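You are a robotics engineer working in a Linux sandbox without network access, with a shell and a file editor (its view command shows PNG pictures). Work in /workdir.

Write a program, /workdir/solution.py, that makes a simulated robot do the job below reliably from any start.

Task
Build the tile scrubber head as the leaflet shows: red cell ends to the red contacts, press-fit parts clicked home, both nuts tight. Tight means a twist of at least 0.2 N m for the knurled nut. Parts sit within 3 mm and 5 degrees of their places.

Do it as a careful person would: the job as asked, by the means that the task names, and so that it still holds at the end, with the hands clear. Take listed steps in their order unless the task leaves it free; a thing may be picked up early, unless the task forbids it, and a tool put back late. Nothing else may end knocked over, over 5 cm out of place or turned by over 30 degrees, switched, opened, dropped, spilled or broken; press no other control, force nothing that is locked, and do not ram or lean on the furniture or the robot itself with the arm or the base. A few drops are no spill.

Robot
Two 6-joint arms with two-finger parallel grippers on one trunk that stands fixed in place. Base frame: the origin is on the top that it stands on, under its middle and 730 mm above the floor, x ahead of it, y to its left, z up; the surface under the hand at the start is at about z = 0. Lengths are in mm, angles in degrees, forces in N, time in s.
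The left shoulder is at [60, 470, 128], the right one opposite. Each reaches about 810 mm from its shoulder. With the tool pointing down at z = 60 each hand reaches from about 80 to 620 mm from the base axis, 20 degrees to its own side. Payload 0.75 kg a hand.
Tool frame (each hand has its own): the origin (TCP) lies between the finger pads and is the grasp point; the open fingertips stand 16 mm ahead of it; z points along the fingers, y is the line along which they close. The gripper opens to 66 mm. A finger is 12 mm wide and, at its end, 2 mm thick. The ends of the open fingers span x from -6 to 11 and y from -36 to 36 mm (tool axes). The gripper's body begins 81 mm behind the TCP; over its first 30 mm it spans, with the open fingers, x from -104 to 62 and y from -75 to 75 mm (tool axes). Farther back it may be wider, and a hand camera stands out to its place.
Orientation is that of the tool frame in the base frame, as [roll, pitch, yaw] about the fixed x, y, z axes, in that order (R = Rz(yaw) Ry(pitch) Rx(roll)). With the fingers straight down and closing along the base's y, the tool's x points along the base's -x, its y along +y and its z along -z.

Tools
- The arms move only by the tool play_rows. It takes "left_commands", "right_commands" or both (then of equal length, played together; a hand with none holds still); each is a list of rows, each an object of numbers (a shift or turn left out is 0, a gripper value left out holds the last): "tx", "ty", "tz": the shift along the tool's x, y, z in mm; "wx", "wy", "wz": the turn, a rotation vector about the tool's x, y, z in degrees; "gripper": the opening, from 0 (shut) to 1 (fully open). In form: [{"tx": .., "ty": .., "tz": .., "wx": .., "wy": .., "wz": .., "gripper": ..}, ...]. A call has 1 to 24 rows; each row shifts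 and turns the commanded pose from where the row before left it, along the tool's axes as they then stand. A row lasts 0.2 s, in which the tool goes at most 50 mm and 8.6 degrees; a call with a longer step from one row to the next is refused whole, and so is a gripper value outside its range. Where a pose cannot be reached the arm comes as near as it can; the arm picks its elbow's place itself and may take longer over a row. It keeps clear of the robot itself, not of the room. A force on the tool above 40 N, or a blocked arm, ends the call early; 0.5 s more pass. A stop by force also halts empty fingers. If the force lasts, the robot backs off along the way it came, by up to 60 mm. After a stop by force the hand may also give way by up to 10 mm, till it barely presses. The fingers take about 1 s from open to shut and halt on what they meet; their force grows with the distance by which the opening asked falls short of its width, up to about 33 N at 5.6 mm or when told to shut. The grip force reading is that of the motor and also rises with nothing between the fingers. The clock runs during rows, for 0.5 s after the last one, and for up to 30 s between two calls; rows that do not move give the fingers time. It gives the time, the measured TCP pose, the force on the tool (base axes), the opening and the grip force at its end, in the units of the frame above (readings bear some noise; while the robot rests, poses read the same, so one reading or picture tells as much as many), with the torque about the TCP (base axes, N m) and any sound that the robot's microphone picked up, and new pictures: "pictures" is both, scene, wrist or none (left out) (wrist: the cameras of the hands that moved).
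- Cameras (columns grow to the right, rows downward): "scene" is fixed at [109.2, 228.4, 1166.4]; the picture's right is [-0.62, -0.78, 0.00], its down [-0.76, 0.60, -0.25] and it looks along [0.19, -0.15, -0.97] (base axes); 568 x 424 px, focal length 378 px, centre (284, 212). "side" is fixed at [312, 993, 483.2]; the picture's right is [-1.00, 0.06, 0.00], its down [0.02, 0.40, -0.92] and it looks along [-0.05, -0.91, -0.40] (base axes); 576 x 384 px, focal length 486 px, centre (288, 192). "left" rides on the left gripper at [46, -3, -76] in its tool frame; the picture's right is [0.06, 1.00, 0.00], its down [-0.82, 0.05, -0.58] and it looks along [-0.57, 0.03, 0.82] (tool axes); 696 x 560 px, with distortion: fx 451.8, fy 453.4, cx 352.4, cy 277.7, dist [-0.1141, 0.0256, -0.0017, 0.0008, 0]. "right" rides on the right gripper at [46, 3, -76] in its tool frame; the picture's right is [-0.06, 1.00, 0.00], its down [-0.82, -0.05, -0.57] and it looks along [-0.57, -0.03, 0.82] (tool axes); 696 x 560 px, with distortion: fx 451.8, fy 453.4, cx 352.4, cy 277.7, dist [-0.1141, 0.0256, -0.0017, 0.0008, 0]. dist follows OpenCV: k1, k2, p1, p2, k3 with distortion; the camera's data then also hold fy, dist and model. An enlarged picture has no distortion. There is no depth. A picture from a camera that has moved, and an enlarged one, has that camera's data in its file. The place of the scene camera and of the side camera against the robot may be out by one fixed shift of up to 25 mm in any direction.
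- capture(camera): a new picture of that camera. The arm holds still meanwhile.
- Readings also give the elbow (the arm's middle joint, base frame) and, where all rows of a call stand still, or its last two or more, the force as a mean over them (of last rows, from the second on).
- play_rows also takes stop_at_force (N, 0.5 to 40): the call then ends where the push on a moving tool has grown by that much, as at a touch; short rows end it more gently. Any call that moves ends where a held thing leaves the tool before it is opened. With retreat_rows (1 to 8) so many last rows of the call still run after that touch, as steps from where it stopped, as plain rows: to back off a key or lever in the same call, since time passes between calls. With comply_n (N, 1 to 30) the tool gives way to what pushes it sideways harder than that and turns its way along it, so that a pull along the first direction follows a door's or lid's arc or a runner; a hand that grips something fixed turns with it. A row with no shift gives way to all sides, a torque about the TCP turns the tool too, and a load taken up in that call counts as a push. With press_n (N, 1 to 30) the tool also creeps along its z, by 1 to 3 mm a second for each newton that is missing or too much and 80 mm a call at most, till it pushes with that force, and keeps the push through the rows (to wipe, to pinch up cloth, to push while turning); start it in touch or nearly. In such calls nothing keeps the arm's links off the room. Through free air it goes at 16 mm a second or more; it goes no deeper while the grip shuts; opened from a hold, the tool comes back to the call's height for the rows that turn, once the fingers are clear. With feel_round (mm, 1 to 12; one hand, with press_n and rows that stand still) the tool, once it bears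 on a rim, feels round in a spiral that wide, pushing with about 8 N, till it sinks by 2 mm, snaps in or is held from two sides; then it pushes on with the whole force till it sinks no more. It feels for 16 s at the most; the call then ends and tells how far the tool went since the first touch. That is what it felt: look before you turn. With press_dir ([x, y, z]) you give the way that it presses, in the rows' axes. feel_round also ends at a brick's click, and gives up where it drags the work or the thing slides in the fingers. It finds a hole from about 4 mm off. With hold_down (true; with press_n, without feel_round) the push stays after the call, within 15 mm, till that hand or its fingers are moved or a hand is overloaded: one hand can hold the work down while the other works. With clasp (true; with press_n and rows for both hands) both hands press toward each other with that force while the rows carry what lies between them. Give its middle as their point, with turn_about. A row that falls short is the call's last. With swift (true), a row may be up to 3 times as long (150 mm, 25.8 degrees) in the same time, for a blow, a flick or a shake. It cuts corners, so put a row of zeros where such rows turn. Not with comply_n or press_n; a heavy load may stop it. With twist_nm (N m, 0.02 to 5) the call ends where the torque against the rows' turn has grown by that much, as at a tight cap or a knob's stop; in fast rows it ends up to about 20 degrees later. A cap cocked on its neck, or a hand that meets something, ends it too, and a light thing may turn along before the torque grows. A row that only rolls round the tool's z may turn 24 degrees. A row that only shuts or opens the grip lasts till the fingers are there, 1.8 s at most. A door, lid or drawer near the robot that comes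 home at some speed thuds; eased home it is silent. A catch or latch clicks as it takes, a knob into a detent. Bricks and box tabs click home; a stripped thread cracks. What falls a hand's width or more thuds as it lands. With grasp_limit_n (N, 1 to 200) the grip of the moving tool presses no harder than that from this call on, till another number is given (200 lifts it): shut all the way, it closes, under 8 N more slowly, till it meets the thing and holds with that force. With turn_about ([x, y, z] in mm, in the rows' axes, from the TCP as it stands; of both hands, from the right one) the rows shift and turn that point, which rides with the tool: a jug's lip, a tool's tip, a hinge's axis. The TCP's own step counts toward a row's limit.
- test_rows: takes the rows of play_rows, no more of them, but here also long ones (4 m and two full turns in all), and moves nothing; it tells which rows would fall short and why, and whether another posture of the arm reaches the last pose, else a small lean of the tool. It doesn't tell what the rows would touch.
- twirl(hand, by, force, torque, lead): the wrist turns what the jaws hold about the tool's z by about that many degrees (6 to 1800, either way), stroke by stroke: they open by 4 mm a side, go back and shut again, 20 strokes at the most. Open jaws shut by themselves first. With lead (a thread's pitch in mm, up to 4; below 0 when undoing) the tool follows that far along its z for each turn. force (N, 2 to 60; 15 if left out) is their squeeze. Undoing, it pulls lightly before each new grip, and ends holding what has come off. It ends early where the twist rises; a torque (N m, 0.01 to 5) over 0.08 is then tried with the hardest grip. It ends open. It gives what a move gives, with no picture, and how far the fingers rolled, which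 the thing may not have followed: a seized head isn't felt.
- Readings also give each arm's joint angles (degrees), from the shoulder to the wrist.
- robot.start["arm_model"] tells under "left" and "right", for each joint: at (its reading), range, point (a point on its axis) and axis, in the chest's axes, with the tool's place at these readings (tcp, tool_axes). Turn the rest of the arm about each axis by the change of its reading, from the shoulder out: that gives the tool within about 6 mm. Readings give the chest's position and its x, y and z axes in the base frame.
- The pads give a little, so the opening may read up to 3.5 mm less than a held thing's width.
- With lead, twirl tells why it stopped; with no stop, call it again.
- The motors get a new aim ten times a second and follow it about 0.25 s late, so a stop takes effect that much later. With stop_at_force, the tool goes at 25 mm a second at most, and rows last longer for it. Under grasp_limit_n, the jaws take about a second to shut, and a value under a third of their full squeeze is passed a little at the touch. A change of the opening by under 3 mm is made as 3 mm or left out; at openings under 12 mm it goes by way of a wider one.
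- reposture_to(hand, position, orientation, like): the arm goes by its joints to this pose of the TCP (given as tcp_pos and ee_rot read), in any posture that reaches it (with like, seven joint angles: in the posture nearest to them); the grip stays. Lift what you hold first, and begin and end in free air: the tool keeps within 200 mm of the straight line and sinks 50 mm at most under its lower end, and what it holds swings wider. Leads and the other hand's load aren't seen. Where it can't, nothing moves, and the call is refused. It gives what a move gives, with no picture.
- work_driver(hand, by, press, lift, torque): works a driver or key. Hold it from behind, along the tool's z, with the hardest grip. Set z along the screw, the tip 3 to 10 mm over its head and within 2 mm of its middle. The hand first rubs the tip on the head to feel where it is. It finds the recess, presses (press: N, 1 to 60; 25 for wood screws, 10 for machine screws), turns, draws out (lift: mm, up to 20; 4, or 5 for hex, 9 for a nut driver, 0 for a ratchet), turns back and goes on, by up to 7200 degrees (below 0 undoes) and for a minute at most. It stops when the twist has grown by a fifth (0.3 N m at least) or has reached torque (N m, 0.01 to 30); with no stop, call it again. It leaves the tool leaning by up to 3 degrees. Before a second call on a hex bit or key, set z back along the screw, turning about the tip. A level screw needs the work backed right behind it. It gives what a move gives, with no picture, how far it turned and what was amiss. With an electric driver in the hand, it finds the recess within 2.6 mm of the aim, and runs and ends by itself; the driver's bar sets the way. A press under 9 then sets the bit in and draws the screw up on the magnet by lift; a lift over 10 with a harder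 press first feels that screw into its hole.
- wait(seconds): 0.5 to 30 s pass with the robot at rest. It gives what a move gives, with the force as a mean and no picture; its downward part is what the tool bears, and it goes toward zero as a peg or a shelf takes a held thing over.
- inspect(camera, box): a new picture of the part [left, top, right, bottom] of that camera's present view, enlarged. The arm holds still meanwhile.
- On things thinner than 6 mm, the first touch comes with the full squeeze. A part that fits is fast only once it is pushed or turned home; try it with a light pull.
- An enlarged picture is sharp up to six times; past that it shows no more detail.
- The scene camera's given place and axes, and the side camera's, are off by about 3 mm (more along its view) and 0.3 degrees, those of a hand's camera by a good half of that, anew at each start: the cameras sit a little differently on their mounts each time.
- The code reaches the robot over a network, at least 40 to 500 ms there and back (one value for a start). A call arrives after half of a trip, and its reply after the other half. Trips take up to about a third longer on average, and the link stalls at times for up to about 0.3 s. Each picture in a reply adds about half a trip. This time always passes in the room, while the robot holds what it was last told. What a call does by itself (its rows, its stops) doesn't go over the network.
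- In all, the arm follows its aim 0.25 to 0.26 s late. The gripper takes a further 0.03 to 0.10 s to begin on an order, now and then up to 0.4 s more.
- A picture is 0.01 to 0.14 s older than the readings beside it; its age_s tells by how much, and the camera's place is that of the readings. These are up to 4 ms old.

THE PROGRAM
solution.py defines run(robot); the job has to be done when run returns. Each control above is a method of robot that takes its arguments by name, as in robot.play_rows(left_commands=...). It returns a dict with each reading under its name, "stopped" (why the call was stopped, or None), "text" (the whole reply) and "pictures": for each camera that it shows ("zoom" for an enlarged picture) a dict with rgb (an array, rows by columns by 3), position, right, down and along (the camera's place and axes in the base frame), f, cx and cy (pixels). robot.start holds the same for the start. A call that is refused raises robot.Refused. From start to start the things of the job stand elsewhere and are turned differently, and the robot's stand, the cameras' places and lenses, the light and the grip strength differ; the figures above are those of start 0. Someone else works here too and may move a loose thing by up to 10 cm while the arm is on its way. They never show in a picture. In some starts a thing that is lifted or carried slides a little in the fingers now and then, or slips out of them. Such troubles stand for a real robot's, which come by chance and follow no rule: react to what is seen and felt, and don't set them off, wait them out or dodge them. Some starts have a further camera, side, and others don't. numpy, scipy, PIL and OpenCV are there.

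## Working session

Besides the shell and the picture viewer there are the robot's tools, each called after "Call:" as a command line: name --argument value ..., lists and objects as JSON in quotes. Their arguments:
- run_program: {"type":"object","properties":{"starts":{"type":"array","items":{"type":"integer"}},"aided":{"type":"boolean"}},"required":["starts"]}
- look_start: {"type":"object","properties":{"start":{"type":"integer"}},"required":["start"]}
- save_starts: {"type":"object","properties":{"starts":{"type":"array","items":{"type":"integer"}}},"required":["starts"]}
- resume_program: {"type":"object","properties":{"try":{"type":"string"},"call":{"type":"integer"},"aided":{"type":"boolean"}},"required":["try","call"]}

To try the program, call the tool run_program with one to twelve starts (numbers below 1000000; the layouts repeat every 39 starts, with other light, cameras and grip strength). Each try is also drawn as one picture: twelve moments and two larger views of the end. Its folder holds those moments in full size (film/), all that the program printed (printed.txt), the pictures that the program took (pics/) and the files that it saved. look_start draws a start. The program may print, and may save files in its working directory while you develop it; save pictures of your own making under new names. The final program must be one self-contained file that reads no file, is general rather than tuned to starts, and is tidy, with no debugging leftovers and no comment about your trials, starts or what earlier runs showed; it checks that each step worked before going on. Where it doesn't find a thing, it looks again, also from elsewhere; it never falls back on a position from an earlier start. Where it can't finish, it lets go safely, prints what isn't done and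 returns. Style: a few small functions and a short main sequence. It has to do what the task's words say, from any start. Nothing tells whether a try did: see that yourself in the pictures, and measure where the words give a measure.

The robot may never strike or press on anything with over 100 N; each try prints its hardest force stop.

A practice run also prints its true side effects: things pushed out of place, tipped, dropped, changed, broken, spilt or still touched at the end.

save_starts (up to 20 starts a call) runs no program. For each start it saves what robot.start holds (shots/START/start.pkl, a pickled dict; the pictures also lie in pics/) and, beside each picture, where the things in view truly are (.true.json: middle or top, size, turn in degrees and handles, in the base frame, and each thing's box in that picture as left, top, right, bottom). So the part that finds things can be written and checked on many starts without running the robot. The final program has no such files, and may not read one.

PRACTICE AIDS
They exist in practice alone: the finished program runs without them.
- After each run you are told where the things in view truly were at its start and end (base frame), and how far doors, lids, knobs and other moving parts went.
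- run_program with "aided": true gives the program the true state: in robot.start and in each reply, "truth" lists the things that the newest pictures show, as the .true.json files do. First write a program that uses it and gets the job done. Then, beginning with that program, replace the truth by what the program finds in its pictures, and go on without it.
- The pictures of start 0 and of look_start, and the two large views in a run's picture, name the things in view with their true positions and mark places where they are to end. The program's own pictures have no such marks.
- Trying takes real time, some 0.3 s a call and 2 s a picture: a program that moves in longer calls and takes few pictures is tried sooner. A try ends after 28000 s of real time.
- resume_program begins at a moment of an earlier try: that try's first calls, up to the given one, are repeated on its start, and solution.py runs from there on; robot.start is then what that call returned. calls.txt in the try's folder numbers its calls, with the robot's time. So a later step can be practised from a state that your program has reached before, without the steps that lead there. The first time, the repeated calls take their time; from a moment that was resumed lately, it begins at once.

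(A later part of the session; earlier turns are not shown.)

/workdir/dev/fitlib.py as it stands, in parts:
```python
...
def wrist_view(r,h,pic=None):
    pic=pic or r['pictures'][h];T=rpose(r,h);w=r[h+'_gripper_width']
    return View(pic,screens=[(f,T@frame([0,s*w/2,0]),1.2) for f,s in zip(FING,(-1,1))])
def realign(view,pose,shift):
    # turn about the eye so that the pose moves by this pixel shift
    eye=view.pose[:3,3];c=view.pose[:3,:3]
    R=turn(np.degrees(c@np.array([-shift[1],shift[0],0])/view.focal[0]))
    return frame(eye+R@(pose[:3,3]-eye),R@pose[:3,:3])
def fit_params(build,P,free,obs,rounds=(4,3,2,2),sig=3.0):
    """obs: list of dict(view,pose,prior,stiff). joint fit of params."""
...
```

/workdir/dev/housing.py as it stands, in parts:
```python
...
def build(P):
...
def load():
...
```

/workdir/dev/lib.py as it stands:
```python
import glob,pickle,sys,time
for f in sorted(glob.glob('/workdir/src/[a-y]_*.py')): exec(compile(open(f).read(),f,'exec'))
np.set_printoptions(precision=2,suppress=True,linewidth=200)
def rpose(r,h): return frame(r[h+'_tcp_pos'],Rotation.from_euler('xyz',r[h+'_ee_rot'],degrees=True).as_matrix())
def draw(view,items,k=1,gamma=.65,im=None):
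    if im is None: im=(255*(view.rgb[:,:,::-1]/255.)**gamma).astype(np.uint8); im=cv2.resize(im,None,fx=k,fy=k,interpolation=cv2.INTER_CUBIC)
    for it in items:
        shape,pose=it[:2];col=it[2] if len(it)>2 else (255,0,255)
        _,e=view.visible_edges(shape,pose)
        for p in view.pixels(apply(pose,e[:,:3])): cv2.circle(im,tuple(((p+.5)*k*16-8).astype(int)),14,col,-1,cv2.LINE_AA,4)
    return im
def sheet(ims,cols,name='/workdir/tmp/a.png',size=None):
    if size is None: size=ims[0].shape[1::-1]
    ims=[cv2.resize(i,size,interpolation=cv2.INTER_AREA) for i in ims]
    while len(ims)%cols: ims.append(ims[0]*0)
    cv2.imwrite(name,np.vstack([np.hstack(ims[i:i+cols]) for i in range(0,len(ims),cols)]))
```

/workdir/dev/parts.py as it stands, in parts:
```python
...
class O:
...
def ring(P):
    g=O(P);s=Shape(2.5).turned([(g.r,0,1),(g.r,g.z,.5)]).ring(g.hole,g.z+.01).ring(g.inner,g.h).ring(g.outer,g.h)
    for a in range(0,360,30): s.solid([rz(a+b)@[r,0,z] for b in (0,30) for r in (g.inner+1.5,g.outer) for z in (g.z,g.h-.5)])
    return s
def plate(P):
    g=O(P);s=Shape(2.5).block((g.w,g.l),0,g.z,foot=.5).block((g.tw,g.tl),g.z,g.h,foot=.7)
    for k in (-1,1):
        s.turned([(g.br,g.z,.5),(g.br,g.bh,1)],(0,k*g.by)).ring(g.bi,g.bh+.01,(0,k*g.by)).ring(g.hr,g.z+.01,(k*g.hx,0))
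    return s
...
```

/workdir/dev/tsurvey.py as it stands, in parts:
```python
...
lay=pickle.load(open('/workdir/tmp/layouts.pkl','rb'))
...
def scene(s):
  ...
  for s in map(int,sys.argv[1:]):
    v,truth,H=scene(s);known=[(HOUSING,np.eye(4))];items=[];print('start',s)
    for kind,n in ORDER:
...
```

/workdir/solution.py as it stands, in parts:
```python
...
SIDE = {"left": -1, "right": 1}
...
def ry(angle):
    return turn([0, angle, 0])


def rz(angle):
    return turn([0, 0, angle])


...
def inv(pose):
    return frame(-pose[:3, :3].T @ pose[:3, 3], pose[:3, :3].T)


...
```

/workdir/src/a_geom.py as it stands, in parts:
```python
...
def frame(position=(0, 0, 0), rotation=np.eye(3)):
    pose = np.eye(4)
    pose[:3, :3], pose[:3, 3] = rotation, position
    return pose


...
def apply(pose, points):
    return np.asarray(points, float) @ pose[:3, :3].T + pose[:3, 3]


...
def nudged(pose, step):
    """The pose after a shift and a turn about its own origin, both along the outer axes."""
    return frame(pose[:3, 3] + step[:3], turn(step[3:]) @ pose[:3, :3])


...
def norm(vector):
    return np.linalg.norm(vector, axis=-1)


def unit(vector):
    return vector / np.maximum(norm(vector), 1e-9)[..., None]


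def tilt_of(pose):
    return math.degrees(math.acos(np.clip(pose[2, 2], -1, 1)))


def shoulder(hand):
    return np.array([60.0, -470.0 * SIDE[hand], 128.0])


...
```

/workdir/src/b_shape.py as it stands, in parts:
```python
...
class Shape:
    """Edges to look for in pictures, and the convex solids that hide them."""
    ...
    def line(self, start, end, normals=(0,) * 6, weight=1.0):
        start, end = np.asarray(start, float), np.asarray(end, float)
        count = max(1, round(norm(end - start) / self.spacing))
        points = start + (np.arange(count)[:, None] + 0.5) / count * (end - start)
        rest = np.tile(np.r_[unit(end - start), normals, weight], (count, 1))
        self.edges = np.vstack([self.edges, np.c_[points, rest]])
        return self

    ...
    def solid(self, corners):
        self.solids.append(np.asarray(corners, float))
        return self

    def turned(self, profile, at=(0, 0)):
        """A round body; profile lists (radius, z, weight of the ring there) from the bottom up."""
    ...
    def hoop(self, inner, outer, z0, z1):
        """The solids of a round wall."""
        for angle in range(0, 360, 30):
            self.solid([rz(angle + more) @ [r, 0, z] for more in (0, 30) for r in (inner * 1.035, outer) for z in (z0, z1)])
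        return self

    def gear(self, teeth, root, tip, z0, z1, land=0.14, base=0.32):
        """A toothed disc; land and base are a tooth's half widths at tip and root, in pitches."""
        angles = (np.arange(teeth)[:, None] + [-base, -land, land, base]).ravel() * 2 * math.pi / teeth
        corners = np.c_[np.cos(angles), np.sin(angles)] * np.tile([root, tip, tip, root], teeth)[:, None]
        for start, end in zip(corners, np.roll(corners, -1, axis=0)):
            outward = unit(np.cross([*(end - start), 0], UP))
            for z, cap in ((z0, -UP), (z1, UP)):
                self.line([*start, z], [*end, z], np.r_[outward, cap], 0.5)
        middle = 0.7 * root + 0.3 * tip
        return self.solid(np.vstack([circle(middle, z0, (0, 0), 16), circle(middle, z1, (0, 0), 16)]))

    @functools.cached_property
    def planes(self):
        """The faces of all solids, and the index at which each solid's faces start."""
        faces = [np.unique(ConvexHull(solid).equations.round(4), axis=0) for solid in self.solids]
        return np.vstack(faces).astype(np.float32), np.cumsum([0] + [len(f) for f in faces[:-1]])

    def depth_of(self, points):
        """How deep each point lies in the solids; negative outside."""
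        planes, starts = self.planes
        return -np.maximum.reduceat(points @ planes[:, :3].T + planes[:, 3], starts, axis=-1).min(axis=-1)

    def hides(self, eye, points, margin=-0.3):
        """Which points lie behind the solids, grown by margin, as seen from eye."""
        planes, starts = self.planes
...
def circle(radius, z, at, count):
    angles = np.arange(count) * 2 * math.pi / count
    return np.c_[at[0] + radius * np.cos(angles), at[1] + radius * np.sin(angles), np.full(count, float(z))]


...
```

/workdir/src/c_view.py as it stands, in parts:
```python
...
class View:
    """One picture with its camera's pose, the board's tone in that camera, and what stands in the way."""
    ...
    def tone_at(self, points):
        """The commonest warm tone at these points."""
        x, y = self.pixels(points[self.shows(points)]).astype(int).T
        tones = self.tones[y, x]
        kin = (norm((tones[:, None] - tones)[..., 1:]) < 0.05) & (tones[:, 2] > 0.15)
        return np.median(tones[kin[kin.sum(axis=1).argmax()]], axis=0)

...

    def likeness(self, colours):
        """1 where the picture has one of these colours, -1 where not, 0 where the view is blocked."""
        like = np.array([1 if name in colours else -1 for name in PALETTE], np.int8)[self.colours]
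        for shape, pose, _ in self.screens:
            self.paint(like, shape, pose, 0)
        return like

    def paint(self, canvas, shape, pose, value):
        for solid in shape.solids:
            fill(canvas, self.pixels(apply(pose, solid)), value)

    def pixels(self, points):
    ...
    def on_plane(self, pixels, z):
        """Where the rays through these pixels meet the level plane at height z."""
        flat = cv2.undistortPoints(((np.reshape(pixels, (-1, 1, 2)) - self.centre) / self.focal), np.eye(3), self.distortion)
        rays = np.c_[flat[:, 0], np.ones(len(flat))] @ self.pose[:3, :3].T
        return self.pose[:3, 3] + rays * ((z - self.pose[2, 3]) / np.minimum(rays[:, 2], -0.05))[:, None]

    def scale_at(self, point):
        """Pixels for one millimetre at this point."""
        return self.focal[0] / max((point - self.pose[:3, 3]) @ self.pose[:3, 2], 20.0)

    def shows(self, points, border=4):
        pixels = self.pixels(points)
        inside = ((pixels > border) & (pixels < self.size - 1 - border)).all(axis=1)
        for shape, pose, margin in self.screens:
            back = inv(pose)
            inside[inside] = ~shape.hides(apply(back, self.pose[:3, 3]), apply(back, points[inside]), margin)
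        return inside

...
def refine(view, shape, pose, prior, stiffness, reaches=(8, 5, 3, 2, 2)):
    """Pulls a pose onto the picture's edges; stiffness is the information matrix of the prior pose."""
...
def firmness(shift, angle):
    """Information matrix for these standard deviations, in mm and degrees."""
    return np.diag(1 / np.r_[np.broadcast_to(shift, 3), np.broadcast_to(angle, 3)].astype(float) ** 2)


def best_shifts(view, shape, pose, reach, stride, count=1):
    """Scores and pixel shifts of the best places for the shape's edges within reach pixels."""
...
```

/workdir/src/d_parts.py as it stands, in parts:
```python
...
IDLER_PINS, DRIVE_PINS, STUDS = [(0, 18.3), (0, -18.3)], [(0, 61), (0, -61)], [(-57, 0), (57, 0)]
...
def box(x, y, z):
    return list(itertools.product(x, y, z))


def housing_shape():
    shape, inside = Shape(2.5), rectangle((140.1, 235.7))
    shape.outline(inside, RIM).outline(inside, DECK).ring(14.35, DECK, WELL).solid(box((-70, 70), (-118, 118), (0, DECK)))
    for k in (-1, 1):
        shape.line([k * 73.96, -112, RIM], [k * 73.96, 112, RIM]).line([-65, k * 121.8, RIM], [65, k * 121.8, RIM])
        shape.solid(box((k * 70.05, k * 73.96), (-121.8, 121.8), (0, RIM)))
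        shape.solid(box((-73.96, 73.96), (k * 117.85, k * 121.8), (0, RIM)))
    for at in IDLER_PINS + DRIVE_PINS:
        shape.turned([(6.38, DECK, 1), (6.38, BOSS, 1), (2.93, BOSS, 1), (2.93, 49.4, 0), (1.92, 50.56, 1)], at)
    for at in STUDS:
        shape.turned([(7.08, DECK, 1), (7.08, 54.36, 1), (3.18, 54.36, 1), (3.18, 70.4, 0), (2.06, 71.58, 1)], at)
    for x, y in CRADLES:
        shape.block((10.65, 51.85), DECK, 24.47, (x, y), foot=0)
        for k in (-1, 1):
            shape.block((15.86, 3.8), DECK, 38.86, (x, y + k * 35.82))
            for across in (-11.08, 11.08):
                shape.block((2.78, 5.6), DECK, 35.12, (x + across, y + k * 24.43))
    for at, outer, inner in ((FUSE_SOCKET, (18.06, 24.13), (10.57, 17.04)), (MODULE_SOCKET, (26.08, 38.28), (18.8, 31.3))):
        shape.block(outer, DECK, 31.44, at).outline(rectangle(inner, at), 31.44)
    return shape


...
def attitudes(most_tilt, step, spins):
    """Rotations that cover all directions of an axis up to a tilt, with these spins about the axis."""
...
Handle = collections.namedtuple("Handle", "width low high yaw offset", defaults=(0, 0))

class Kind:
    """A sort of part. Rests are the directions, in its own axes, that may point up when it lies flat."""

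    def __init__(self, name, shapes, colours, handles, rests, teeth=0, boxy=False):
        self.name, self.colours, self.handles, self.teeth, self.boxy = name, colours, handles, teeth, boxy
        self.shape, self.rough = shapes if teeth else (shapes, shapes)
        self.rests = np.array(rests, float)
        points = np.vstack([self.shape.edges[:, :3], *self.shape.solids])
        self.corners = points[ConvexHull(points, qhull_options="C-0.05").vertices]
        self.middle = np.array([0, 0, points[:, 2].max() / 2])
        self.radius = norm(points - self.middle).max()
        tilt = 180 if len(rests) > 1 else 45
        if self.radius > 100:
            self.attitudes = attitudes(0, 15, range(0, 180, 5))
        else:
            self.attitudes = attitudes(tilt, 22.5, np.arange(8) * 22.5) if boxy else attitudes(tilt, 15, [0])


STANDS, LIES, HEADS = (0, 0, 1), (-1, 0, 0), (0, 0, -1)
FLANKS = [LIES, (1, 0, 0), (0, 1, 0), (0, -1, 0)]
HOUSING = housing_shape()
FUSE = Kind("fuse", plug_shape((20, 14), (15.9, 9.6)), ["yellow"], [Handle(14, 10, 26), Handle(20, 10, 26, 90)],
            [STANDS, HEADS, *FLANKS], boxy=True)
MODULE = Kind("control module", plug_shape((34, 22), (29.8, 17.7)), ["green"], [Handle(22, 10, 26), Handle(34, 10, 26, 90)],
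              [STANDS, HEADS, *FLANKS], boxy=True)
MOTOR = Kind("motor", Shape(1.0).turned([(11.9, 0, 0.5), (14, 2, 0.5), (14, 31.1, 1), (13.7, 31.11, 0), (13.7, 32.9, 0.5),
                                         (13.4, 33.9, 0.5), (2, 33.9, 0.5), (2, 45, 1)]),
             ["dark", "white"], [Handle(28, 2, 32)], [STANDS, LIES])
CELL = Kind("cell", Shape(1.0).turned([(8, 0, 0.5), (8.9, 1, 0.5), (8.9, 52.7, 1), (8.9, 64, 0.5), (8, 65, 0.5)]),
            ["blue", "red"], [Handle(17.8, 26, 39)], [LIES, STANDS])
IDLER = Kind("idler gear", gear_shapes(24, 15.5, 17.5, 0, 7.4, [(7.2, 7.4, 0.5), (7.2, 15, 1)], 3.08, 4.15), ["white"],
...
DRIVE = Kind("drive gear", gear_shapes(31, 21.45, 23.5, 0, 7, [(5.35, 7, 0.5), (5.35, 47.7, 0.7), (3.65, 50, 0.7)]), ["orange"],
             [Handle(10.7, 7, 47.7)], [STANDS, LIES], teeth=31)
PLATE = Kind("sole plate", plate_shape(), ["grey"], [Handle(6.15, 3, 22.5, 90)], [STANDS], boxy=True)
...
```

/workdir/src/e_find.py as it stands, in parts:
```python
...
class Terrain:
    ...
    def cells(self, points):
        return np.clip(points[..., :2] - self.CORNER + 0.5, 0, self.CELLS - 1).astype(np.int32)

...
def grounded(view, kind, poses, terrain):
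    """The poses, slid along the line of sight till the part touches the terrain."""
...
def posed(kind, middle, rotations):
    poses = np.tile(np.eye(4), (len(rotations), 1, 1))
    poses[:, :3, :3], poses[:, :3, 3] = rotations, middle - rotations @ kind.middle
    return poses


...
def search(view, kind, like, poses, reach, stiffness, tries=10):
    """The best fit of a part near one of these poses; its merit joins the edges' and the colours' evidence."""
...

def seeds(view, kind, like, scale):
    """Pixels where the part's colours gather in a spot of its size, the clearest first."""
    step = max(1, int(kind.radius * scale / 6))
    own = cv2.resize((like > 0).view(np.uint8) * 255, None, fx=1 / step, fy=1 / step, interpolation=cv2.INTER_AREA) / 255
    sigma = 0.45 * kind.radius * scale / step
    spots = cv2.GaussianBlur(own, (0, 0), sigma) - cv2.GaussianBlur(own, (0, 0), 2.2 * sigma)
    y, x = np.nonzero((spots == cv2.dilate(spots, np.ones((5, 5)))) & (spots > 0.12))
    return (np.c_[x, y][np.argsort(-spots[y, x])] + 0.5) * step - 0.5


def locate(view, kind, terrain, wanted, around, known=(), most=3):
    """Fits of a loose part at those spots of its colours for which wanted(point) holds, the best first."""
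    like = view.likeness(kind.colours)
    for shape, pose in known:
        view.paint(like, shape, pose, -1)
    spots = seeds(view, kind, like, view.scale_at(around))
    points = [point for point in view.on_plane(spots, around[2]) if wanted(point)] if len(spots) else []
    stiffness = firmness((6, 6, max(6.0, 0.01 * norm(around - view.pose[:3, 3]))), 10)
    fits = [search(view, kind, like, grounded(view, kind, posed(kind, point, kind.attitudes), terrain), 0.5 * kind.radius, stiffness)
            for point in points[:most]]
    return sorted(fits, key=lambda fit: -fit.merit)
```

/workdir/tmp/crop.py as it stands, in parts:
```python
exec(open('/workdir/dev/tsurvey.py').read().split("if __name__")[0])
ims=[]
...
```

View /workdir/tmp/a.png

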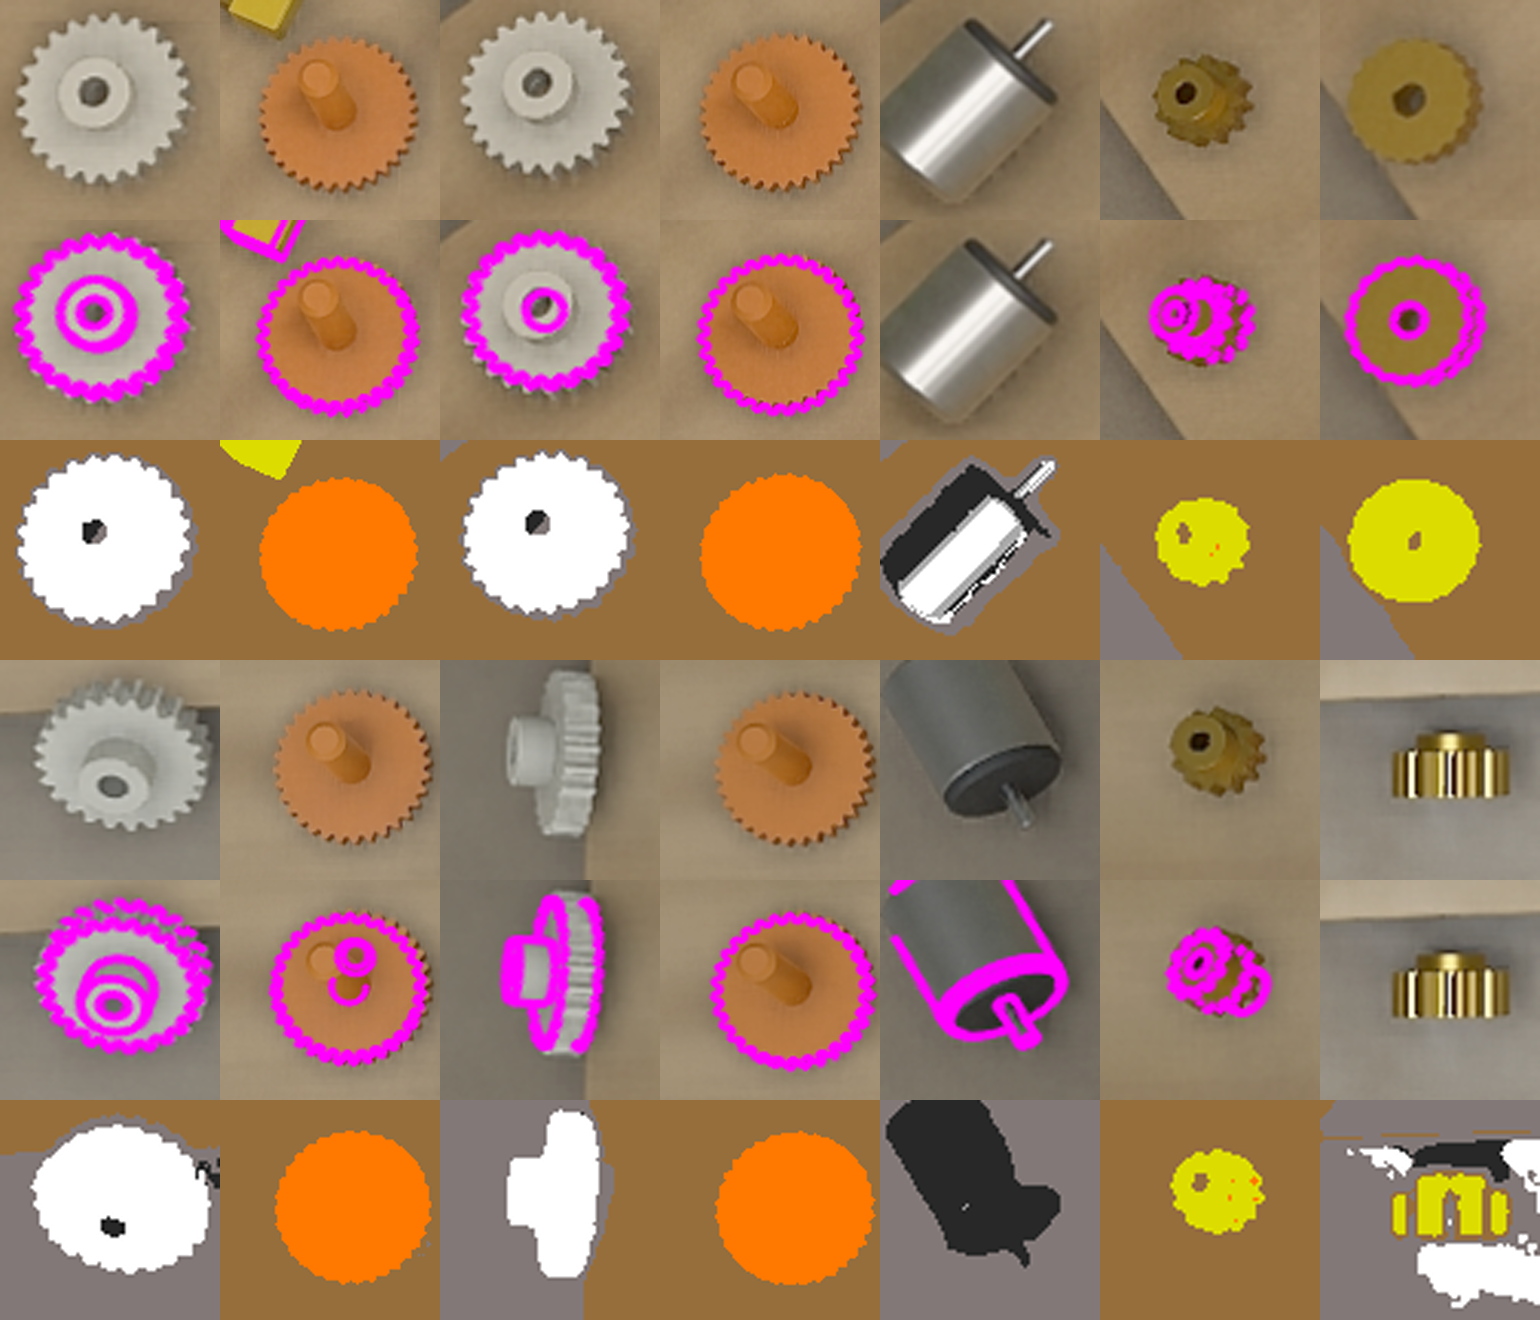

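```bash
cd /workdir; python3 - <<'E'
s=open('src/b_shape.py').read()
s=s.replace('''                self.line([*start, z], [*end, z], np.r_[outward, cap], 0.5)
''','''                self.line([*start, z], [*end, z], np.r_[outward, cap], 0.5)
        for corner in corners[1::4] + corners[2::4]:
            self.line([*corner / 2, z0 + 1], [*corner / 2, z1 - 1], np.r_[unit(corner), 0, unit(corner), 0], 0.1)
''')
open('src/b_shape.py','w').write(s)
s=open('src/d_parts.py').read()
i=s.index("class Kind:");j=s.index("HOUSING = housing_shape()")
s=s[:i]+'''class Kind:
    """A sort of part. Its rests are the (tilt, spin) in which it can lie on a flat top, the likeliest first."""

    def __init__(self, name, shapes, colours, handles, rests, teeth=0, boxy=False):
        self.name, self.colours, self.handles, self.teeth, self.boxy = name, colours, handles, teeth, boxy
        self.shape, self.rough = shapes if teeth else (shapes, shapes)
        points = np.vstack([self.shape.edges[:, :3], *self.shape.solids])
        self.corners = points[ConvexHull(points, qhull_options="C-0.05").vertices]
        self.middle = np.array([0, 0, points[:, 2].max() / 2])
        self.radius = norm(points - self.middle).max()
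        self.rests = [ry(tilt) @ rz(spin) for tilt, spin in rests]
        self.attitudes = attitudes(180 if len(rests) > 1 else 45, 22.5 if boxy else 15, np.arange(8) * 22.5 if boxy else [0])

    def headings(self, rest, step):
        """All the ways, step degrees apart, in which the part can point while it lies in this rest."""
        span = 360 if abs(rest[2, 2]) < 0.99 else 180 if self.boxy else 1
        return np.array([rz(yaw) @ rest for yaw in np.arange(0, span, step)])

    def tidy(self, pose):
        """The same placing, spun about the part's axis so that it compares with the rests."""
        x, y, _ = pose[2, :3]
        spin = 180 * (x + y > 0) if self.boxy else math.degrees(math.atan2(-y, -x))
        return pose @ frame(rotation=rz(spin))


STANDS, LIES, HEADS = (0, 0), (90, 0), (180, 0)
'''+s[j:]
s=s.replace("[STANDS, HEADS, *FLANKS]","[STANDS, (90, 90), LIES, HEADS]")
s=s.replace("[Handle(10.7, 7, 47.7)], [STANDS, LIES]","[Handle(10.7, 7, 47.7)], [STANDS, (114, 0)]")
s=s.replace("[LIES, STANDS])","[LIES])")
s=s.replace("180 if len(rests) > 1 else 45","135 if rests[0] == LIES else 180 if len(rests) > 1 else 45")
s=s.replace('''    for at in IDLER_PINS + DRIVE_PINS:''','''    shape.solid(box((74, 107), (-13, 13), (14, 44)))
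    for at in IDLER_PINS + DRIVE_PINS:''')
open('src/d_parts.py','w').write(s)
s=open('src/e_find.py').read()
i=s.index("def seeds(")
s=s[:i]+'''def seeds(view, kind, like, scale):
    """Pixels where the part's colours gather in a sharp spot of its size, the clearest first."""
    step = max(1, int(kind.radius * scale / 6))
    own, sharp = (cv2.resize(layer.view(np.uint8) * 255, None, fx=1 / step, fy=1 / step, interpolation=cv2.INTER_AREA) / np.float32(255)
                  for layer in (like > 0, view.sharp))
    sigma = 0.45 * kind.radius * scale / step
    spots = cv2.GaussianBlur(own, (0, 0), sigma) - cv2.GaussianBlur(own, (0, 0), 2.2 * sigma)
    y, x = np.nonzero((spots == cv2.dilate(spots, np.ones((5, 5)))) & (spots > 0.08))
    clearness = spots * np.minimum(cv2.GaussianBlur(sharp, (0, 0), 1.5 * sigma) * kind.radius * scale, 3)
    return (np.c_[x, y][np.argsort(-clearness[y, x])] + 0.5) * step - 0.5


def recognise(view, kind, like, point, terrain):
    """The best fit of a loose part at a point: in one of its rests, unless it clearly leans."""
    def fit_of(rotations, tilt, tries):
        poses = grounded(view, kind, posed(kind, point, rotations), terrain)
        return search(view, kind, like, poses, 0.5 * kind.radius, firmness((6, 6, 3), (tilt, tilt, 10)), tries)

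    fits = [fit_of(kind.headings(rest, min(15, 600 / kind.radius)), 0.4, 3) for rest in kind.rests]
    for fit in fits[1:]:
        fit.merit -= 0.05
    if kind.radius < 100:
        uneven = np.ptp(terrain.heights[tuple(terrain.cells(point + circle(kind.radius + 5, 0, (0, 0), 12)).T)]) > 3
        fits.append(fit_of(kind.attitudes, 10, 8))
        fits[-1].merit -= 0.08 if uneven else 0.25
    return max(fits, key=lambda fit: fit.merit)


def locate(view, kind, terrain, wanted, around, known=(), most=3):
    """Fits of a loose part at those spots of its colours for which wanted(point) holds, the best first."""
    like = view.likeness(kind.colours)
    for shape, pose in known:
        view.paint(like, shape, pose, -1)
    spots = seeds(view, kind, like, view.scale_at(around))
    points = [point for point in view.on_plane(spots, around[2]) if wanted(point)] if len(spots) else []
    return sorted((recognise(view, kind, like, point, terrain) for point in points[:most]), key=lambda fit: -fit.merit)
'''
open('src/e_find.py','w').write(s)
s=open('src/c_view.py').read()
s=s.replace('''    def likeness(self''','''    @functools.cached_property
    def sharp(self):
        """Which pixels lie on a clear edge."""
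        return np.hypot(*(norm(slope) for slope in self.slopes)) > 0.02 + 3 * self.grain

    def likeness(self''')
open('src/c_view.py','w').write(s)
s=open('dev/tsurvey.py').read()
s=s.replace("known=[(HOUSING,np.eye(4))]","known=[(HOUSING,np.eye(4))]+[(Shape().turned([(100,0,0),(100,70,0)]),frame(shoulder(h)*[1,1,0]-H[:3,3])) for h in SIDE]")
open('dev/tsurvey.py','w').write(s)
E
python3 dev/tsurvey.py 0 2 4 7
```

```text
start 0
  sole p 0.4s 0.97/0.65(-133,375,24 t0 =sole  t0 z12)
  brush  0.6s 1.44/0.64(76,-212,25 t1 =brush t0 z15) 1.42/0.65(115,-370,24 t1 =brush t0 z15) -0.73/0.04(-213,267,7 t0) -1.07/0.09(95,338,20 t0) -1.11/0.10(-12,441,48 t45 =knurl t0 z7)
  drivin 0.3s 1.72/0.78(-73,-213,17 t0 =drivi t0 z8) 1.68/0.76(-168,-376,18 t17 =drivi t18 z7) -1.03/0.11(-279,414,21 t47)
  brush  0.5s 1.94/0.85(-23,191,20 t0 =brush t0 z8) 1.87/0.86(-128,143,25 t0) -0.25/0.29(-125,-84,26 t75) -0.31/0.19(-125,37,23 t100)
  drive  0.4s 0.69/0.40(60,178,27 t0 =drive t0 z25) 0.63/0.35(61,262,26 t0 =drive t0 z25)
  cell   0.3s 0.77/0.78(-123,59,4 t89 =batte t5 z13) 0.76/0.75(-124,-61,6 t89)
  idler  1.1s 1.14/0.44(59,339,9 t0 =idler t0 z8) 1.12/0.43(137,252,10 t0 =idler t0 z8) 0.02/0.14(-172,160,0 t113) 0.02/0.07(-229,306,0 t90) -0.01/0.42(130,355,16 t110 =motor t90 z14)
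  contro 0.4s 0.97/0.71(143,-3,8 t0 =contr t0 z13)
  motor  0.8s 0.56/0.64(136,351,15 t90 =motor t90 z14) 0.28/0.11(-294,-101,-3 t90) 0.15/0.14(-182,245,1 t120) -0.00/0.13(-179,162,20 t0)
  knurle 0.8s 1.39/0.67(-160,-173,8 t0) 1.36/0.64(-3,439,9 t0 =knurl t0 z7) 0.86/0.35(110,172,7 t0 =fuse t90 z7) 0.43/0.41(107,436,12 t89 =pinio t0 z8)
  fuse   1.5s 1.08/0.68(111,175,8 t89 =fuse t90 z7) 0.63/0.38(-159,-170,12 t28) 0.59/0.35(-7,438,13 t24 =knurl t0 z7) 0.30/0.49(108,433,14 t23 =pinio t0 z8)
  pinion 0.8s 0.70/0.41(111,436,8 t89 =pinio t0 z8) 0.57/0.23(110,174,8 t90 =fuse t90 z7) 0.56/0.28(0,435,10 t146 =knurl t0 z7) 0.49/0.21(-154,-174,8 t109)
start 2
  sole p 0.1s 0.97/0.68(-62,305,25 t0 =sole  t0 z12)
  brush  0.6s 1.34/0.63(88,-443,27 t0 =brush t0 z15) 1.05/0.54(79,-216,19 t0 =brush t0 z15) -0.76/0.18(53,471,30 t50 =idler t56 z2) -0.92/0.05(-204,-9,9 t0) -1.06/0.05(-148,284,45 t47)
  drivin 0.3s 1.85/0.81(-72,-360,17 t0 =drivi t0 z8) 1.79/0.82(-72,-215,20 t0 =drivi t0 z8) -0.03/0.34(112,534,26 t49) -0.78/0.13(-265,-508,22 t48)
  brush  0.5s 1.93/0.84(135,180,18 t1 =brush t0 z8) 1.16/0.70(177,260,6 t38) -0.20/0.30(-124,-87,26 t88) -0.23/0.29(-125,37,26 t88)
  drive  0.3s 0.76/0.43(72,272,27 t0 =drive t0 z25) 0.63/0.36(63,176,26 t0 =drive t0 z25)
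  cell   0.3s 0.82/0.79(-124,61,7 t90 =batte t4 z13) 0.78/0.79(-124,-61,9 t89)
  idler  1.0s 1.22/0.48(-175,288,5 t32 =idler t39 z0) 0.92/0.56(57,456,18 t54 =idler t56 z2) 0.07/0.20(-173,15,16 t89) -0.02/0.25(-194,33,0 t89) -0.15/0.28(-169,150,5 t89)
  contro 0.4s 0.87/0.76(145,13,15 t0 =contr t0 z13)
  motor  0.7s 0.81/0.57(120,500,-3 t90 =motor t90 z-3) -0.01/0.19(-181,21,10 t89) -0.14/0.20(-246,-505,5 t0) -0.25/0.11(-175,146,22 t0)
  knurle 0.8s 0.90/0.68(-173,-321,2 t85) 0.74/0.65(-177,43,-3 t90 =knurl t90 z-5) 0.73/0.29(-77,159,6 t0 =fuse t90 z7) 0.49/0.42(98,385,12 t90 =pinio t0 z8)
  fuse   1.5s 1.12/0.73(-75,159,5 t90 =fuse t90 z7) 0.42/0.47(-178,41,-4 t179 =knurl t90 z-5) 0.40/0.51(-173,-324,-3 t173) 0.24/0.33(98,383,11 t0 =pinio t0 z8)
  pinion 0.7s 0.77/0.39(100,386,8 t89 =pinio t0 z8) 0.67/0.51(-174,-323,9 t42) 0.57/0.49(-179,40,-4 t47 =knurl t90 z-5) 0.43/0.21(-74,162,8 t90 =fuse t90 z7)
start 4
  sole p 0.2s 0.99/0.65(-141,331,28 t0 =sole  t0 z12)
  brush  0.6s 1.35/0.59(75,-216,29 t0 =brush t0 z15) 1.35/0.64(59,-461,23 t15 =brush t17 z13) 1.34/0.64(60,-462,20 t15 =brush t17 z13) -0.57/0.21(63,467,37 t49) -0.99/0.07(70,322,55 t46)
  drivin 0.2s 1.82/0.76(-122,-403,19 t0 =drivi t0 z8) 1.77/0.80(-74,-217,18 t0 =drivi t0 z8)
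  brush  0.5s 1.75/0.76(136,267,10 t0) 1.74/0.77(136,181,10 t0 =brush t0 z8) -0.21/0.28(-125,-87,26 t91) -0.32/0.20(-129,32,25 t88)
  drive  0.3s 0.68/0.45(60,175,28 t0 =drive t0 z25) 0.58/0.39(61,260,29 t0 =drive t0 z25)
  cell   0.3s 0.80/0.77(-124,61,5 t90 =batte t5 z13) 0.77/0.76(-124,-61,8 t89)
  idler  1.0s 1.06/0.41(58,338,8 t0 =idler t0 z8) 0.77/0.30(54,486,-10 t179 =idler t180 z-9) 0.26/0.56(179,-122,-1 t116) -0.18/0.05(-181,-20,8 t85) -0.19/0.25(-172,10,1 t82)
  contro 0.4s 0.98/0.75(140,2,6 t0 =contr t0 z13)
  motor  0.7s -0.21/0.12(-180,-19,5 t0) -0.26/0.11(-181,-7,18 t0) -0.42/0.11(-248,426,5 t0) -0.46/0.07(-240,-447,5 t0)
  knurle 1.0s 1.34/0.64(-98,165,9 t0 =knurl t0 z7) 1.13/0.55(-132,-139,8 t0) 0.77/0.31(-32,159,6 t0 =fuse t90 z7) 0.42/0.39(113,459,10 t97) -0.47/0.31(75,-412,12 t90)
  fuse   1.5s 1.04/0.66(-34,159,7 t89 =fuse t90 z7) 0.57/0.35(-98,166,7 t89 =knurl t0 z7) 0.55/0.33(-134,-139,7 t89) 0.36/0.59(114,463,7 t26 =pinio t104 z-9)
  pinion 0.8s 0.98/0.50(115,465,5 t106 =pinio t104 z-9) 0.68/0.36(-29,162,8 t90 =fuse t90 z7) 0.44/0.22(-93,166,8 t89 =knurl t0 z7) 0.41/0.27(-128,-137,8 t89)
start 7
  sole p 0.2s 0.94/0.65(-146,358,25 t0 =sole  t0 z12)
  brush  0.6s 1.41/0.61(129,-371,29 t0 =brush t0 z15) 1.36/0.62(74,-218,31 t0 =brush t0 z15) 1.27/0.60(76,-218,26 t0 =brush t0 z15) -0.55/0.15(48,391,52 t46) -1.04/0.12(-65,146,72 t42)
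  drivin 0.2s 1.86/0.77(-138,-398,21 t0 =drivi t0 z8) 1.78/0.79(-74,-218,19 t0 =drivi t0 z8)
  brush  0.5s 1.74/0.78(134,178,14 t0 =brush t0 z8) 1.70/0.78(135,265,13 t0) -0.23/0.26(-128,31,24 t104) -0.26/0.23(-129,-89,24 t99)
  drive  0.5s 0.78/0.54(136,454,46 t32) 0.76/0.47(57,188,29 t0 =drive t0 z25)
  cell   0.3s 0.80/0.78(-124,61,7 t90 =batte t5 z13) 0.80/0.78(-124,-60,7 t90)
  idler  1.1s 1.06/0.42(-82,183,10 t0 =idler t0 z8) 1.05/0.43(58,405,9 t0 =idler t0 z8) -0.19/0.47(110,329,19 t57 =motor t90 z14) -0.25/0.27(-173,-152,14 t96) -0.38/0.12(-179,7,9 t88)
  contro 0.4s 0.91/0.66(141,-52,9 t0 =contr t0 z13)
  motor  0.8s 0.40/0.67(103,327,16 t90 =motor t90 z14) 0.20/0.38(188,-142,-8 t110) -0.36/0.13(-245,-395,3 t0) -0.43/0.16(-246,473,6 t33)
  knurle 0.9s 1.28/0.63(-132,-139,8 t0) 1.07/0.63(-176,183,-3 t90 =knurl t90 z-4) 0.78/0.36(130,71,12 t89 =fuse t0 z13) 0.36/0.45(12,421,12 t89 =pinio t0 z8)
  fuse   1.6s 0.99/0.71(131,70,9 t0 =fuse t0 z13) 0.58/0.57(-177,182,-3 t0 =knurl t90 z-4) 0.50/0.33(-132,-139,6 t89) 0.16/0.33(16,429,10 t90 =pinio t0 z8)
  pinion 0.8s 0.87/0.46(-178,182,6 t24 =knurl t90 z-4) 0.68/0.41(17,425,8 t0 =pinio t0 z8) 0.52/0.26(134,74,9 t90 =fuse t0 z13) 0.39/0.21(-128,-143,6 t90)
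```

```bash
cd /workdir; cat > tmp/scale.py <<'E'
exec(open('/workdir/dev/tsurvey.py').read().split("if __name__")[0])
from scipy.optimize import least_squares
class Scaled:
    def __init__(s,sh,k): s.sh=sh;s.k=k;s.spacing=sh.spacing
    def hides(s,eye,p,m=-.3): return s.sh.hides(eye/s.k,p/s.k,m)
    def candidates(s,eye): c=s.sh.candidates(eye/s.k);c[:,:3]*=s.k;return c
KK={'driving disc':DISC,'brush ring':RING,'brush lock':LOCK,'drive gear':DRIVE,'idler gear':IDLER,'knurled nut':NUT,'sole plate':PLATE}
for s in range(10):
    v,truth,H=scene(s);P=[];U=[];zs={}
    for t in truth:
        k=KK.get(t['name'])
        if k and t['tilt']==0:
            c=np.array(t['centre'])-H[:3,3];c[2]=t['foot_top_z'][0]-17
            f=recognise(v,k,v.likeness(k.colours),c+k.middle,G)
            if tilt_of(f.pose)<3:
                top=np.array([0,0,{DISC:4,RING:8,LOCK:2,DRIVE:7,IDLER:7,NUT:14,PLATE:3}[k]])
                P.append(c+top);U.append(v.pixels(apply(f.pose,top)));zs[k]=f
    P=np.array(P);U=np.array(U);p0=v.pose.copy()
    def res(x):
        v.pose=nudged(p0,x);return np.r_[(v.pixels(P)-U).ravel(),x[3:]/.3*.5]
    r=least_squares(res,np.zeros(6));res(r.x)
    out=[]
    for sh,f in ((HOUSING,np.eye(4)),(PLATE.shape,zs[PLATE].pose),(DISC.shape,zs[DISC].pose),(RING.shape,zs[RING].pose)):
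        p=f.copy();p[:3,3]=v.on_plane(View.pixels(type('o',(),dict(pose=p0,focal=v.focal,centre=v.centre,distortion=v.distortion)),p[:3,3]),0)[0]
        g=refine(v,sh,p,p,firmness(30,(.3,.3,3)),(6,4,3,2,2,2));out.append(g.pose[:3,3])
    print(s,'rms',np.std(r.fun).round(2),'cam',r.x,*out)
E
python3 tmp/scale.py
```

```text
0 rms 0.46 cam [ -2.28  -5.22 -13.26   0.31  -0.09   0.05] [ -0.28   1.3  -14.23] [-133.91  377.04    1.42] [ -73.9  -212.12   -5.82] [ 113.78 -366.96   -1.55]
1 rms 0.54 cam [  1.6   -4.36 -11.86   0.2    0.09   0.05] [  0.26  -0.27 -13.62] [-134.1   375.96    2.91] [-157.11 -401.2    -5.25] [  75.37 -210.47    0.63]
2 rms 0.65 cam [ -1.89   8.62 -13.37  -0.14   0.02  -0.08] [ -2.27   5.43 -13.53] [-64.46 310.72   0.18] [ -74.78 -355.22   -2.82] [  85.23 -436.85    4.75]
3 rms 0.53 cam [ -0.92  -2.48 -13.11   0.25  -0.05   0.04] [  0.24   2.65 -13.62] [-152.64  332.4     0.8 ] [ -50.67 -359.31   -5.84] [ 107.35 -349.44    0.1 ]
4 rms 0.48 cam [ -8.26   8.53 -16.95  -0.07  -0.42  -0.04] [  0.48   6.88 -14.86] [-140.89  338.16    1.68] [-122.42 -396.69   -3.38] [  72.9  -209.48    9.65]
5 rms 0.54 cam [ -3.19  -3.14 -13.77   0.37  -0.13   0.06] [ -0.58   4.23 -13.58] [-86.86 320.4    1.6 ] [ -92.02 -398.38   -6.2 ] [ 105.98 -353.01    1.64]
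6 rms 0.44 cam [ -0.28  -5.94 -13.45   0.44  -0.01   0.09] [  0.16   3.67 -14.25] [-154.6   327.5     0.48] [-159.37 -392.77   -4.75] [ 128.53 -365.62   -0.08]
7 rms 0.46 cam [ -4.25   7.29 -14.83   0.07  -0.21  -0.  ] [ -0.18   8.64 -13.36] [-147.09  366.69    2.1 ] [-138.97 -389.95   -1.29] [ 128.97 -362.58    4.16]
8 rms 0.45 cam [ -0.44  -3.99 -18.09   0.12  -0.11   0.01] [  2.44  -1.24 -18.51] [-130.58  325.02    0.8 ] [ -73.23 -212.84   -6.84] [  74.62 -209.45    2.92]
9 rms 0.52 cam [ -1.59   0.46 -14.34   0.09  -0.12  -0.  ] [  0.9    2.18 -13.97] [-76.77 346.27   1.68] [-134.92 -378.8    -6.02] [  82.72 -445.33   -3.93]
```

```bash
cd /workdir; cat > tmp/scale2.py <<'E'
exec(open('/workdir/dev/tsurvey.py').read().split("if __name__")[0])
exec(open('/workdir/dev/fitlib.py').read().split('\n',1)[1])
for s in range(10):
    r=pickle.load(open(f'/workdir/shots/{s}/start.pkl','rb'));v=wrist_view(r,'right');H=frame([*lay[s][:2],17])
    c=best_shifts(v,HOUSING,H,64,4,3)
    f=max([refine(v,HOUSING,realign(v,H,x),H,firmness(30,6),(16,12,8,8,5,3,2)) for _,x in c],key=lambda f:f.score)
    v.pose=inv(f.pose)@v.pose
    v.board=v.tone_at(np.array([[x,y,0.] for x in range(-150,160,20) for y in range(-440,450,20)]))
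    out=[]
    for k,at in ((DISC,[-75,-210,0]),(RING,[75,-210,0])):
        g=search(v,k,v.likeness(k.colours),np.array([frame(np.array(at)+[0,0,z]) for z in (0,7,14)]),25,firmness(20,3));g=refine(v,k.shape,g.pose,g.pose,firmness(20,3))
        out+=[round(g.score,2),g.pose[:3,3],round(tilt_of(g.pose),1)]
    print(s,round(f.score,2),v.pose[:3,3],*out)
E
python3 tmp/scale2.py
```

```text
0 0.57 [-134.09 -147.63  301.78] 0.77 [ -70.13 -214.57   -1.27] 2.8 0.63 [  80.71 -215.53    3.66] 3.4
1 0.72 [-146.44 -146.26  368.9 ] 0.77 [ -44.72 -218.42   -0.68] 0.7 0.64 [  78.83 -217.66    1.44] 1.3
2 0.75 [-116.58 -142.69  299.89] 0.75 [ -71.88 -217.57    0.57] 1.0 0.61 [  79.24 -218.35    1.1 ] 1.9
3 0.75 [-155.3  -199.38  351.96] 0.78 [ -72.14 -218.01    0.28] 0.4 0.65 [  78.43 -218.02    1.87] 1.0
4 0.75 [-125.17 -150.85  328.6 ] 0.77 [ -71.84 -217.33    0.29] 0.5 0.65 [  79.24 -217.78    1.02] 1.7
5 0.73 [-140.72 -203.57  337.21] 0.74 [ -71.73 -218.02   -0.02] 0.5 0.62 [  78.97 -217.87    1.52] 1.1
6 0.72 [-153.7  -213.67  365.09] 0.76 [ -72.13 -218.22    0.44] 0.4 0.62 [  78.22 -218.47    2.69] 1.0
7 0.73 [-136.13 -141.24  360.03] 0.75 [ -71.94 -217.29    0.38] 0.7 0.62 [  78.73 -217.5     1.91] 1.4
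8 0.7 [-144.23 -193.45  333.73] 0.75 [ -72.   -218.21    0.57] 0.5 0.63 [  78.75 -218.23    2.26] 1.5
9 0.31 [-129.59 -158.25  300.22] 0.72 [ -78.46 -209.57   -4.58] 0.3 0.62 [  72.22 -218.43   -4.  ] 1.0
```

```bash
cd /workdir; cat > tmp/refit.py <<'E'
exec(open('/workdir/dev/housing.py').read().split("if __name__")[0])
P,poses=pickle.load(open('/workdir/tmp/hp2.pkl','rb'));k=60/61
P={n:v*k for n,v in P.items()};obs=load()
for o,p in zip(obs,poses):
    eye=o['view'].pose[:3,3];o['pose']=frame(eye+(p[:3,3]-eye)*k,p[:3,:3])
sh=build(P)
obs=[o for o in obs if refine(o['view'],sh,o['pose'],o['prior'],o['stiff'],(3,2)).score>.6][::2];print(len(obs))
fit_params(build,P,[n for n in P if n not in('p2','deck')],obs,(3,2,2),1.0)
E
python3 tmp/refit.py
cat > tmp/refit2.py <<'E'
exec(open('/workdir/dev/parts.py').read().split("if __name__")[0]);_loc=locate
exec(open('/workdir/dev/tsurvey.py').read().split("if __name__")[0])
KK={'driving disc':DISC,'brush ring':RING,'sole plate':PLATE}
def ringb(P):
    g=O(P);s=Shape(2.5).ring(g.r,0).ring(g.r,g.z,weight=.5).ring(g.hole,g.z+.01).ring(g.hole,0).ring(g.inner,29,weight=.4).ring(g.outer,29,weight=.4)
    return s.hoop(20.3,54.3,0,g.z).hoop(32.4,53.3,g.z,28.8)
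B={'sole plate':(plate,dict(w=146,l=240,z=3,tw=6.15,tl=25.7,h=23,br=10.15,bh=4.7,by=60,bi=6.1,hr=3.8,hx=56),'w z tw tl h br bh by bi hr hx'),
'brush ring':(ringb,dict(r=54.4,z=8.5,hole=20.3,inner=32.4,outer=53.3),'z hole inner outer'),
'driving disc':(disc,dict(r=54.3,z=4,k=19.5,h=16,bore=6.8),'z k h bore')}
OB={n:[] for n in B}
for s in range(10):
    v,truth,H=scene(s)
    for t in truth:
        if t['name'] in B:
            k=KK[t['name']];c=np.array(t['centre'])-H[:3,3];f=recognise(v,k,v.likeness(k.colours),c,G)
            OB[t['name']].append(dict(view=v,pose=f.pose,prior=f.pose,stiff=firmness(20,(.4,.4,5))))
for s in range(10):
    r=pickle.load(open(f'/workdir/shots/{s}/start.pkl','rb'));v=wrist_view(r,'right');v.board=np.array([4.6,.2,.42])
    for t in r['truth']:
        c=np.array(t['centre'])
        if t['name'] in B and v.shows(c[None],80)[0] and t['tilt']==0:
            k=KK[t['name']];f=search(v,k,v.likeness(k.colours),np.array([frame(c-k.middle+[0,0,z]) for z in (-10,0,10)]),35,firmness(20,4));f=refine(v,k.shape,f.pose,f.pose,firmness(20,4))
            if f.score>.5: OB[t['name']].append(dict(view=v,pose=f.pose,prior=f.pose,stiff=firmness(20,5)))
for n,(b,P,free) in B.items():
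    print(n,len(OB[n]));fit_params(b,P,free.split(),OB[n],(3,3,2,2),1.0)
ims=[]
for o in OB['sole plate'][:3]:
    v=o['view'];u,w=v.pixels(o['pose'][:3,3]).astype(int);im=draw(v,[(plate(B['sole plate'][1]),o['pose'])],k=3);raw=draw(v,[],k=3)
    ims+=[i[3*(w-110):3*(w+110),3*(u-110):3*(u+110)] for i in (raw,im)]
sheet(ims[::2]+ims[1::2],3,size=(560,560))
E
python3 tmp/refit2.py
```

```text
32
reach 3 score 0.714 max step 0.07
reach 2 score 0.714 max step 0.03
reach 2 score 0.714 max step 0.02
{'ix': 68.91, 'iy': 115.93, 'ox': 72.79, 'oy': 119.78, 'rim': 53.09, 'deck': 21.64, 'p1': 17.98, 'p2': 60.0, 'px': -0.01, 'br': 6.26, 'bt': 36.75, 'pr': 2.88, 'pr2': 1.84, 'pt': 49.73, 'sr': 6.95, 'st': 53.49, 'tr': 3.11, 'tr2': 2.01, 'tt': 70.41, 'sx': 56.04, 'cy': 55.02, 'cx': -43.02, 'bw': 10.55, 'bl': 50.93, 'bh': 24.06, 'kw': 15.57, 'kt': 3.74, 'kh': 38.24, 'ky': 35.22, 'lw': 2.72, 'll': 5.52, 'lh': 34.58, 'lx': 10.9, 'ly': 24.03, 'wr': 14.1, 'wx': 26.74, 'wy': 17.97, 'fw': 17.75, 'fl': 23.69, 'fh': 30.92, 'fx': 44.04, 'fy': 78.1, 'fiw': 10.37, 'fil': 16.74, 'mw': 25.7, 'ml': 37.7, 'mh': 30.87, 'mx': 44.04, 'my': -55.05, 'miw': 18.47, 'mil': 30.78}Traceback (most recent call last):
  File "/workdir/tmp/refit2.py", line 19, in <module>
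    for t in r['truth']:
             ~^^^^^^^^^
KeyError: 'truth'
```

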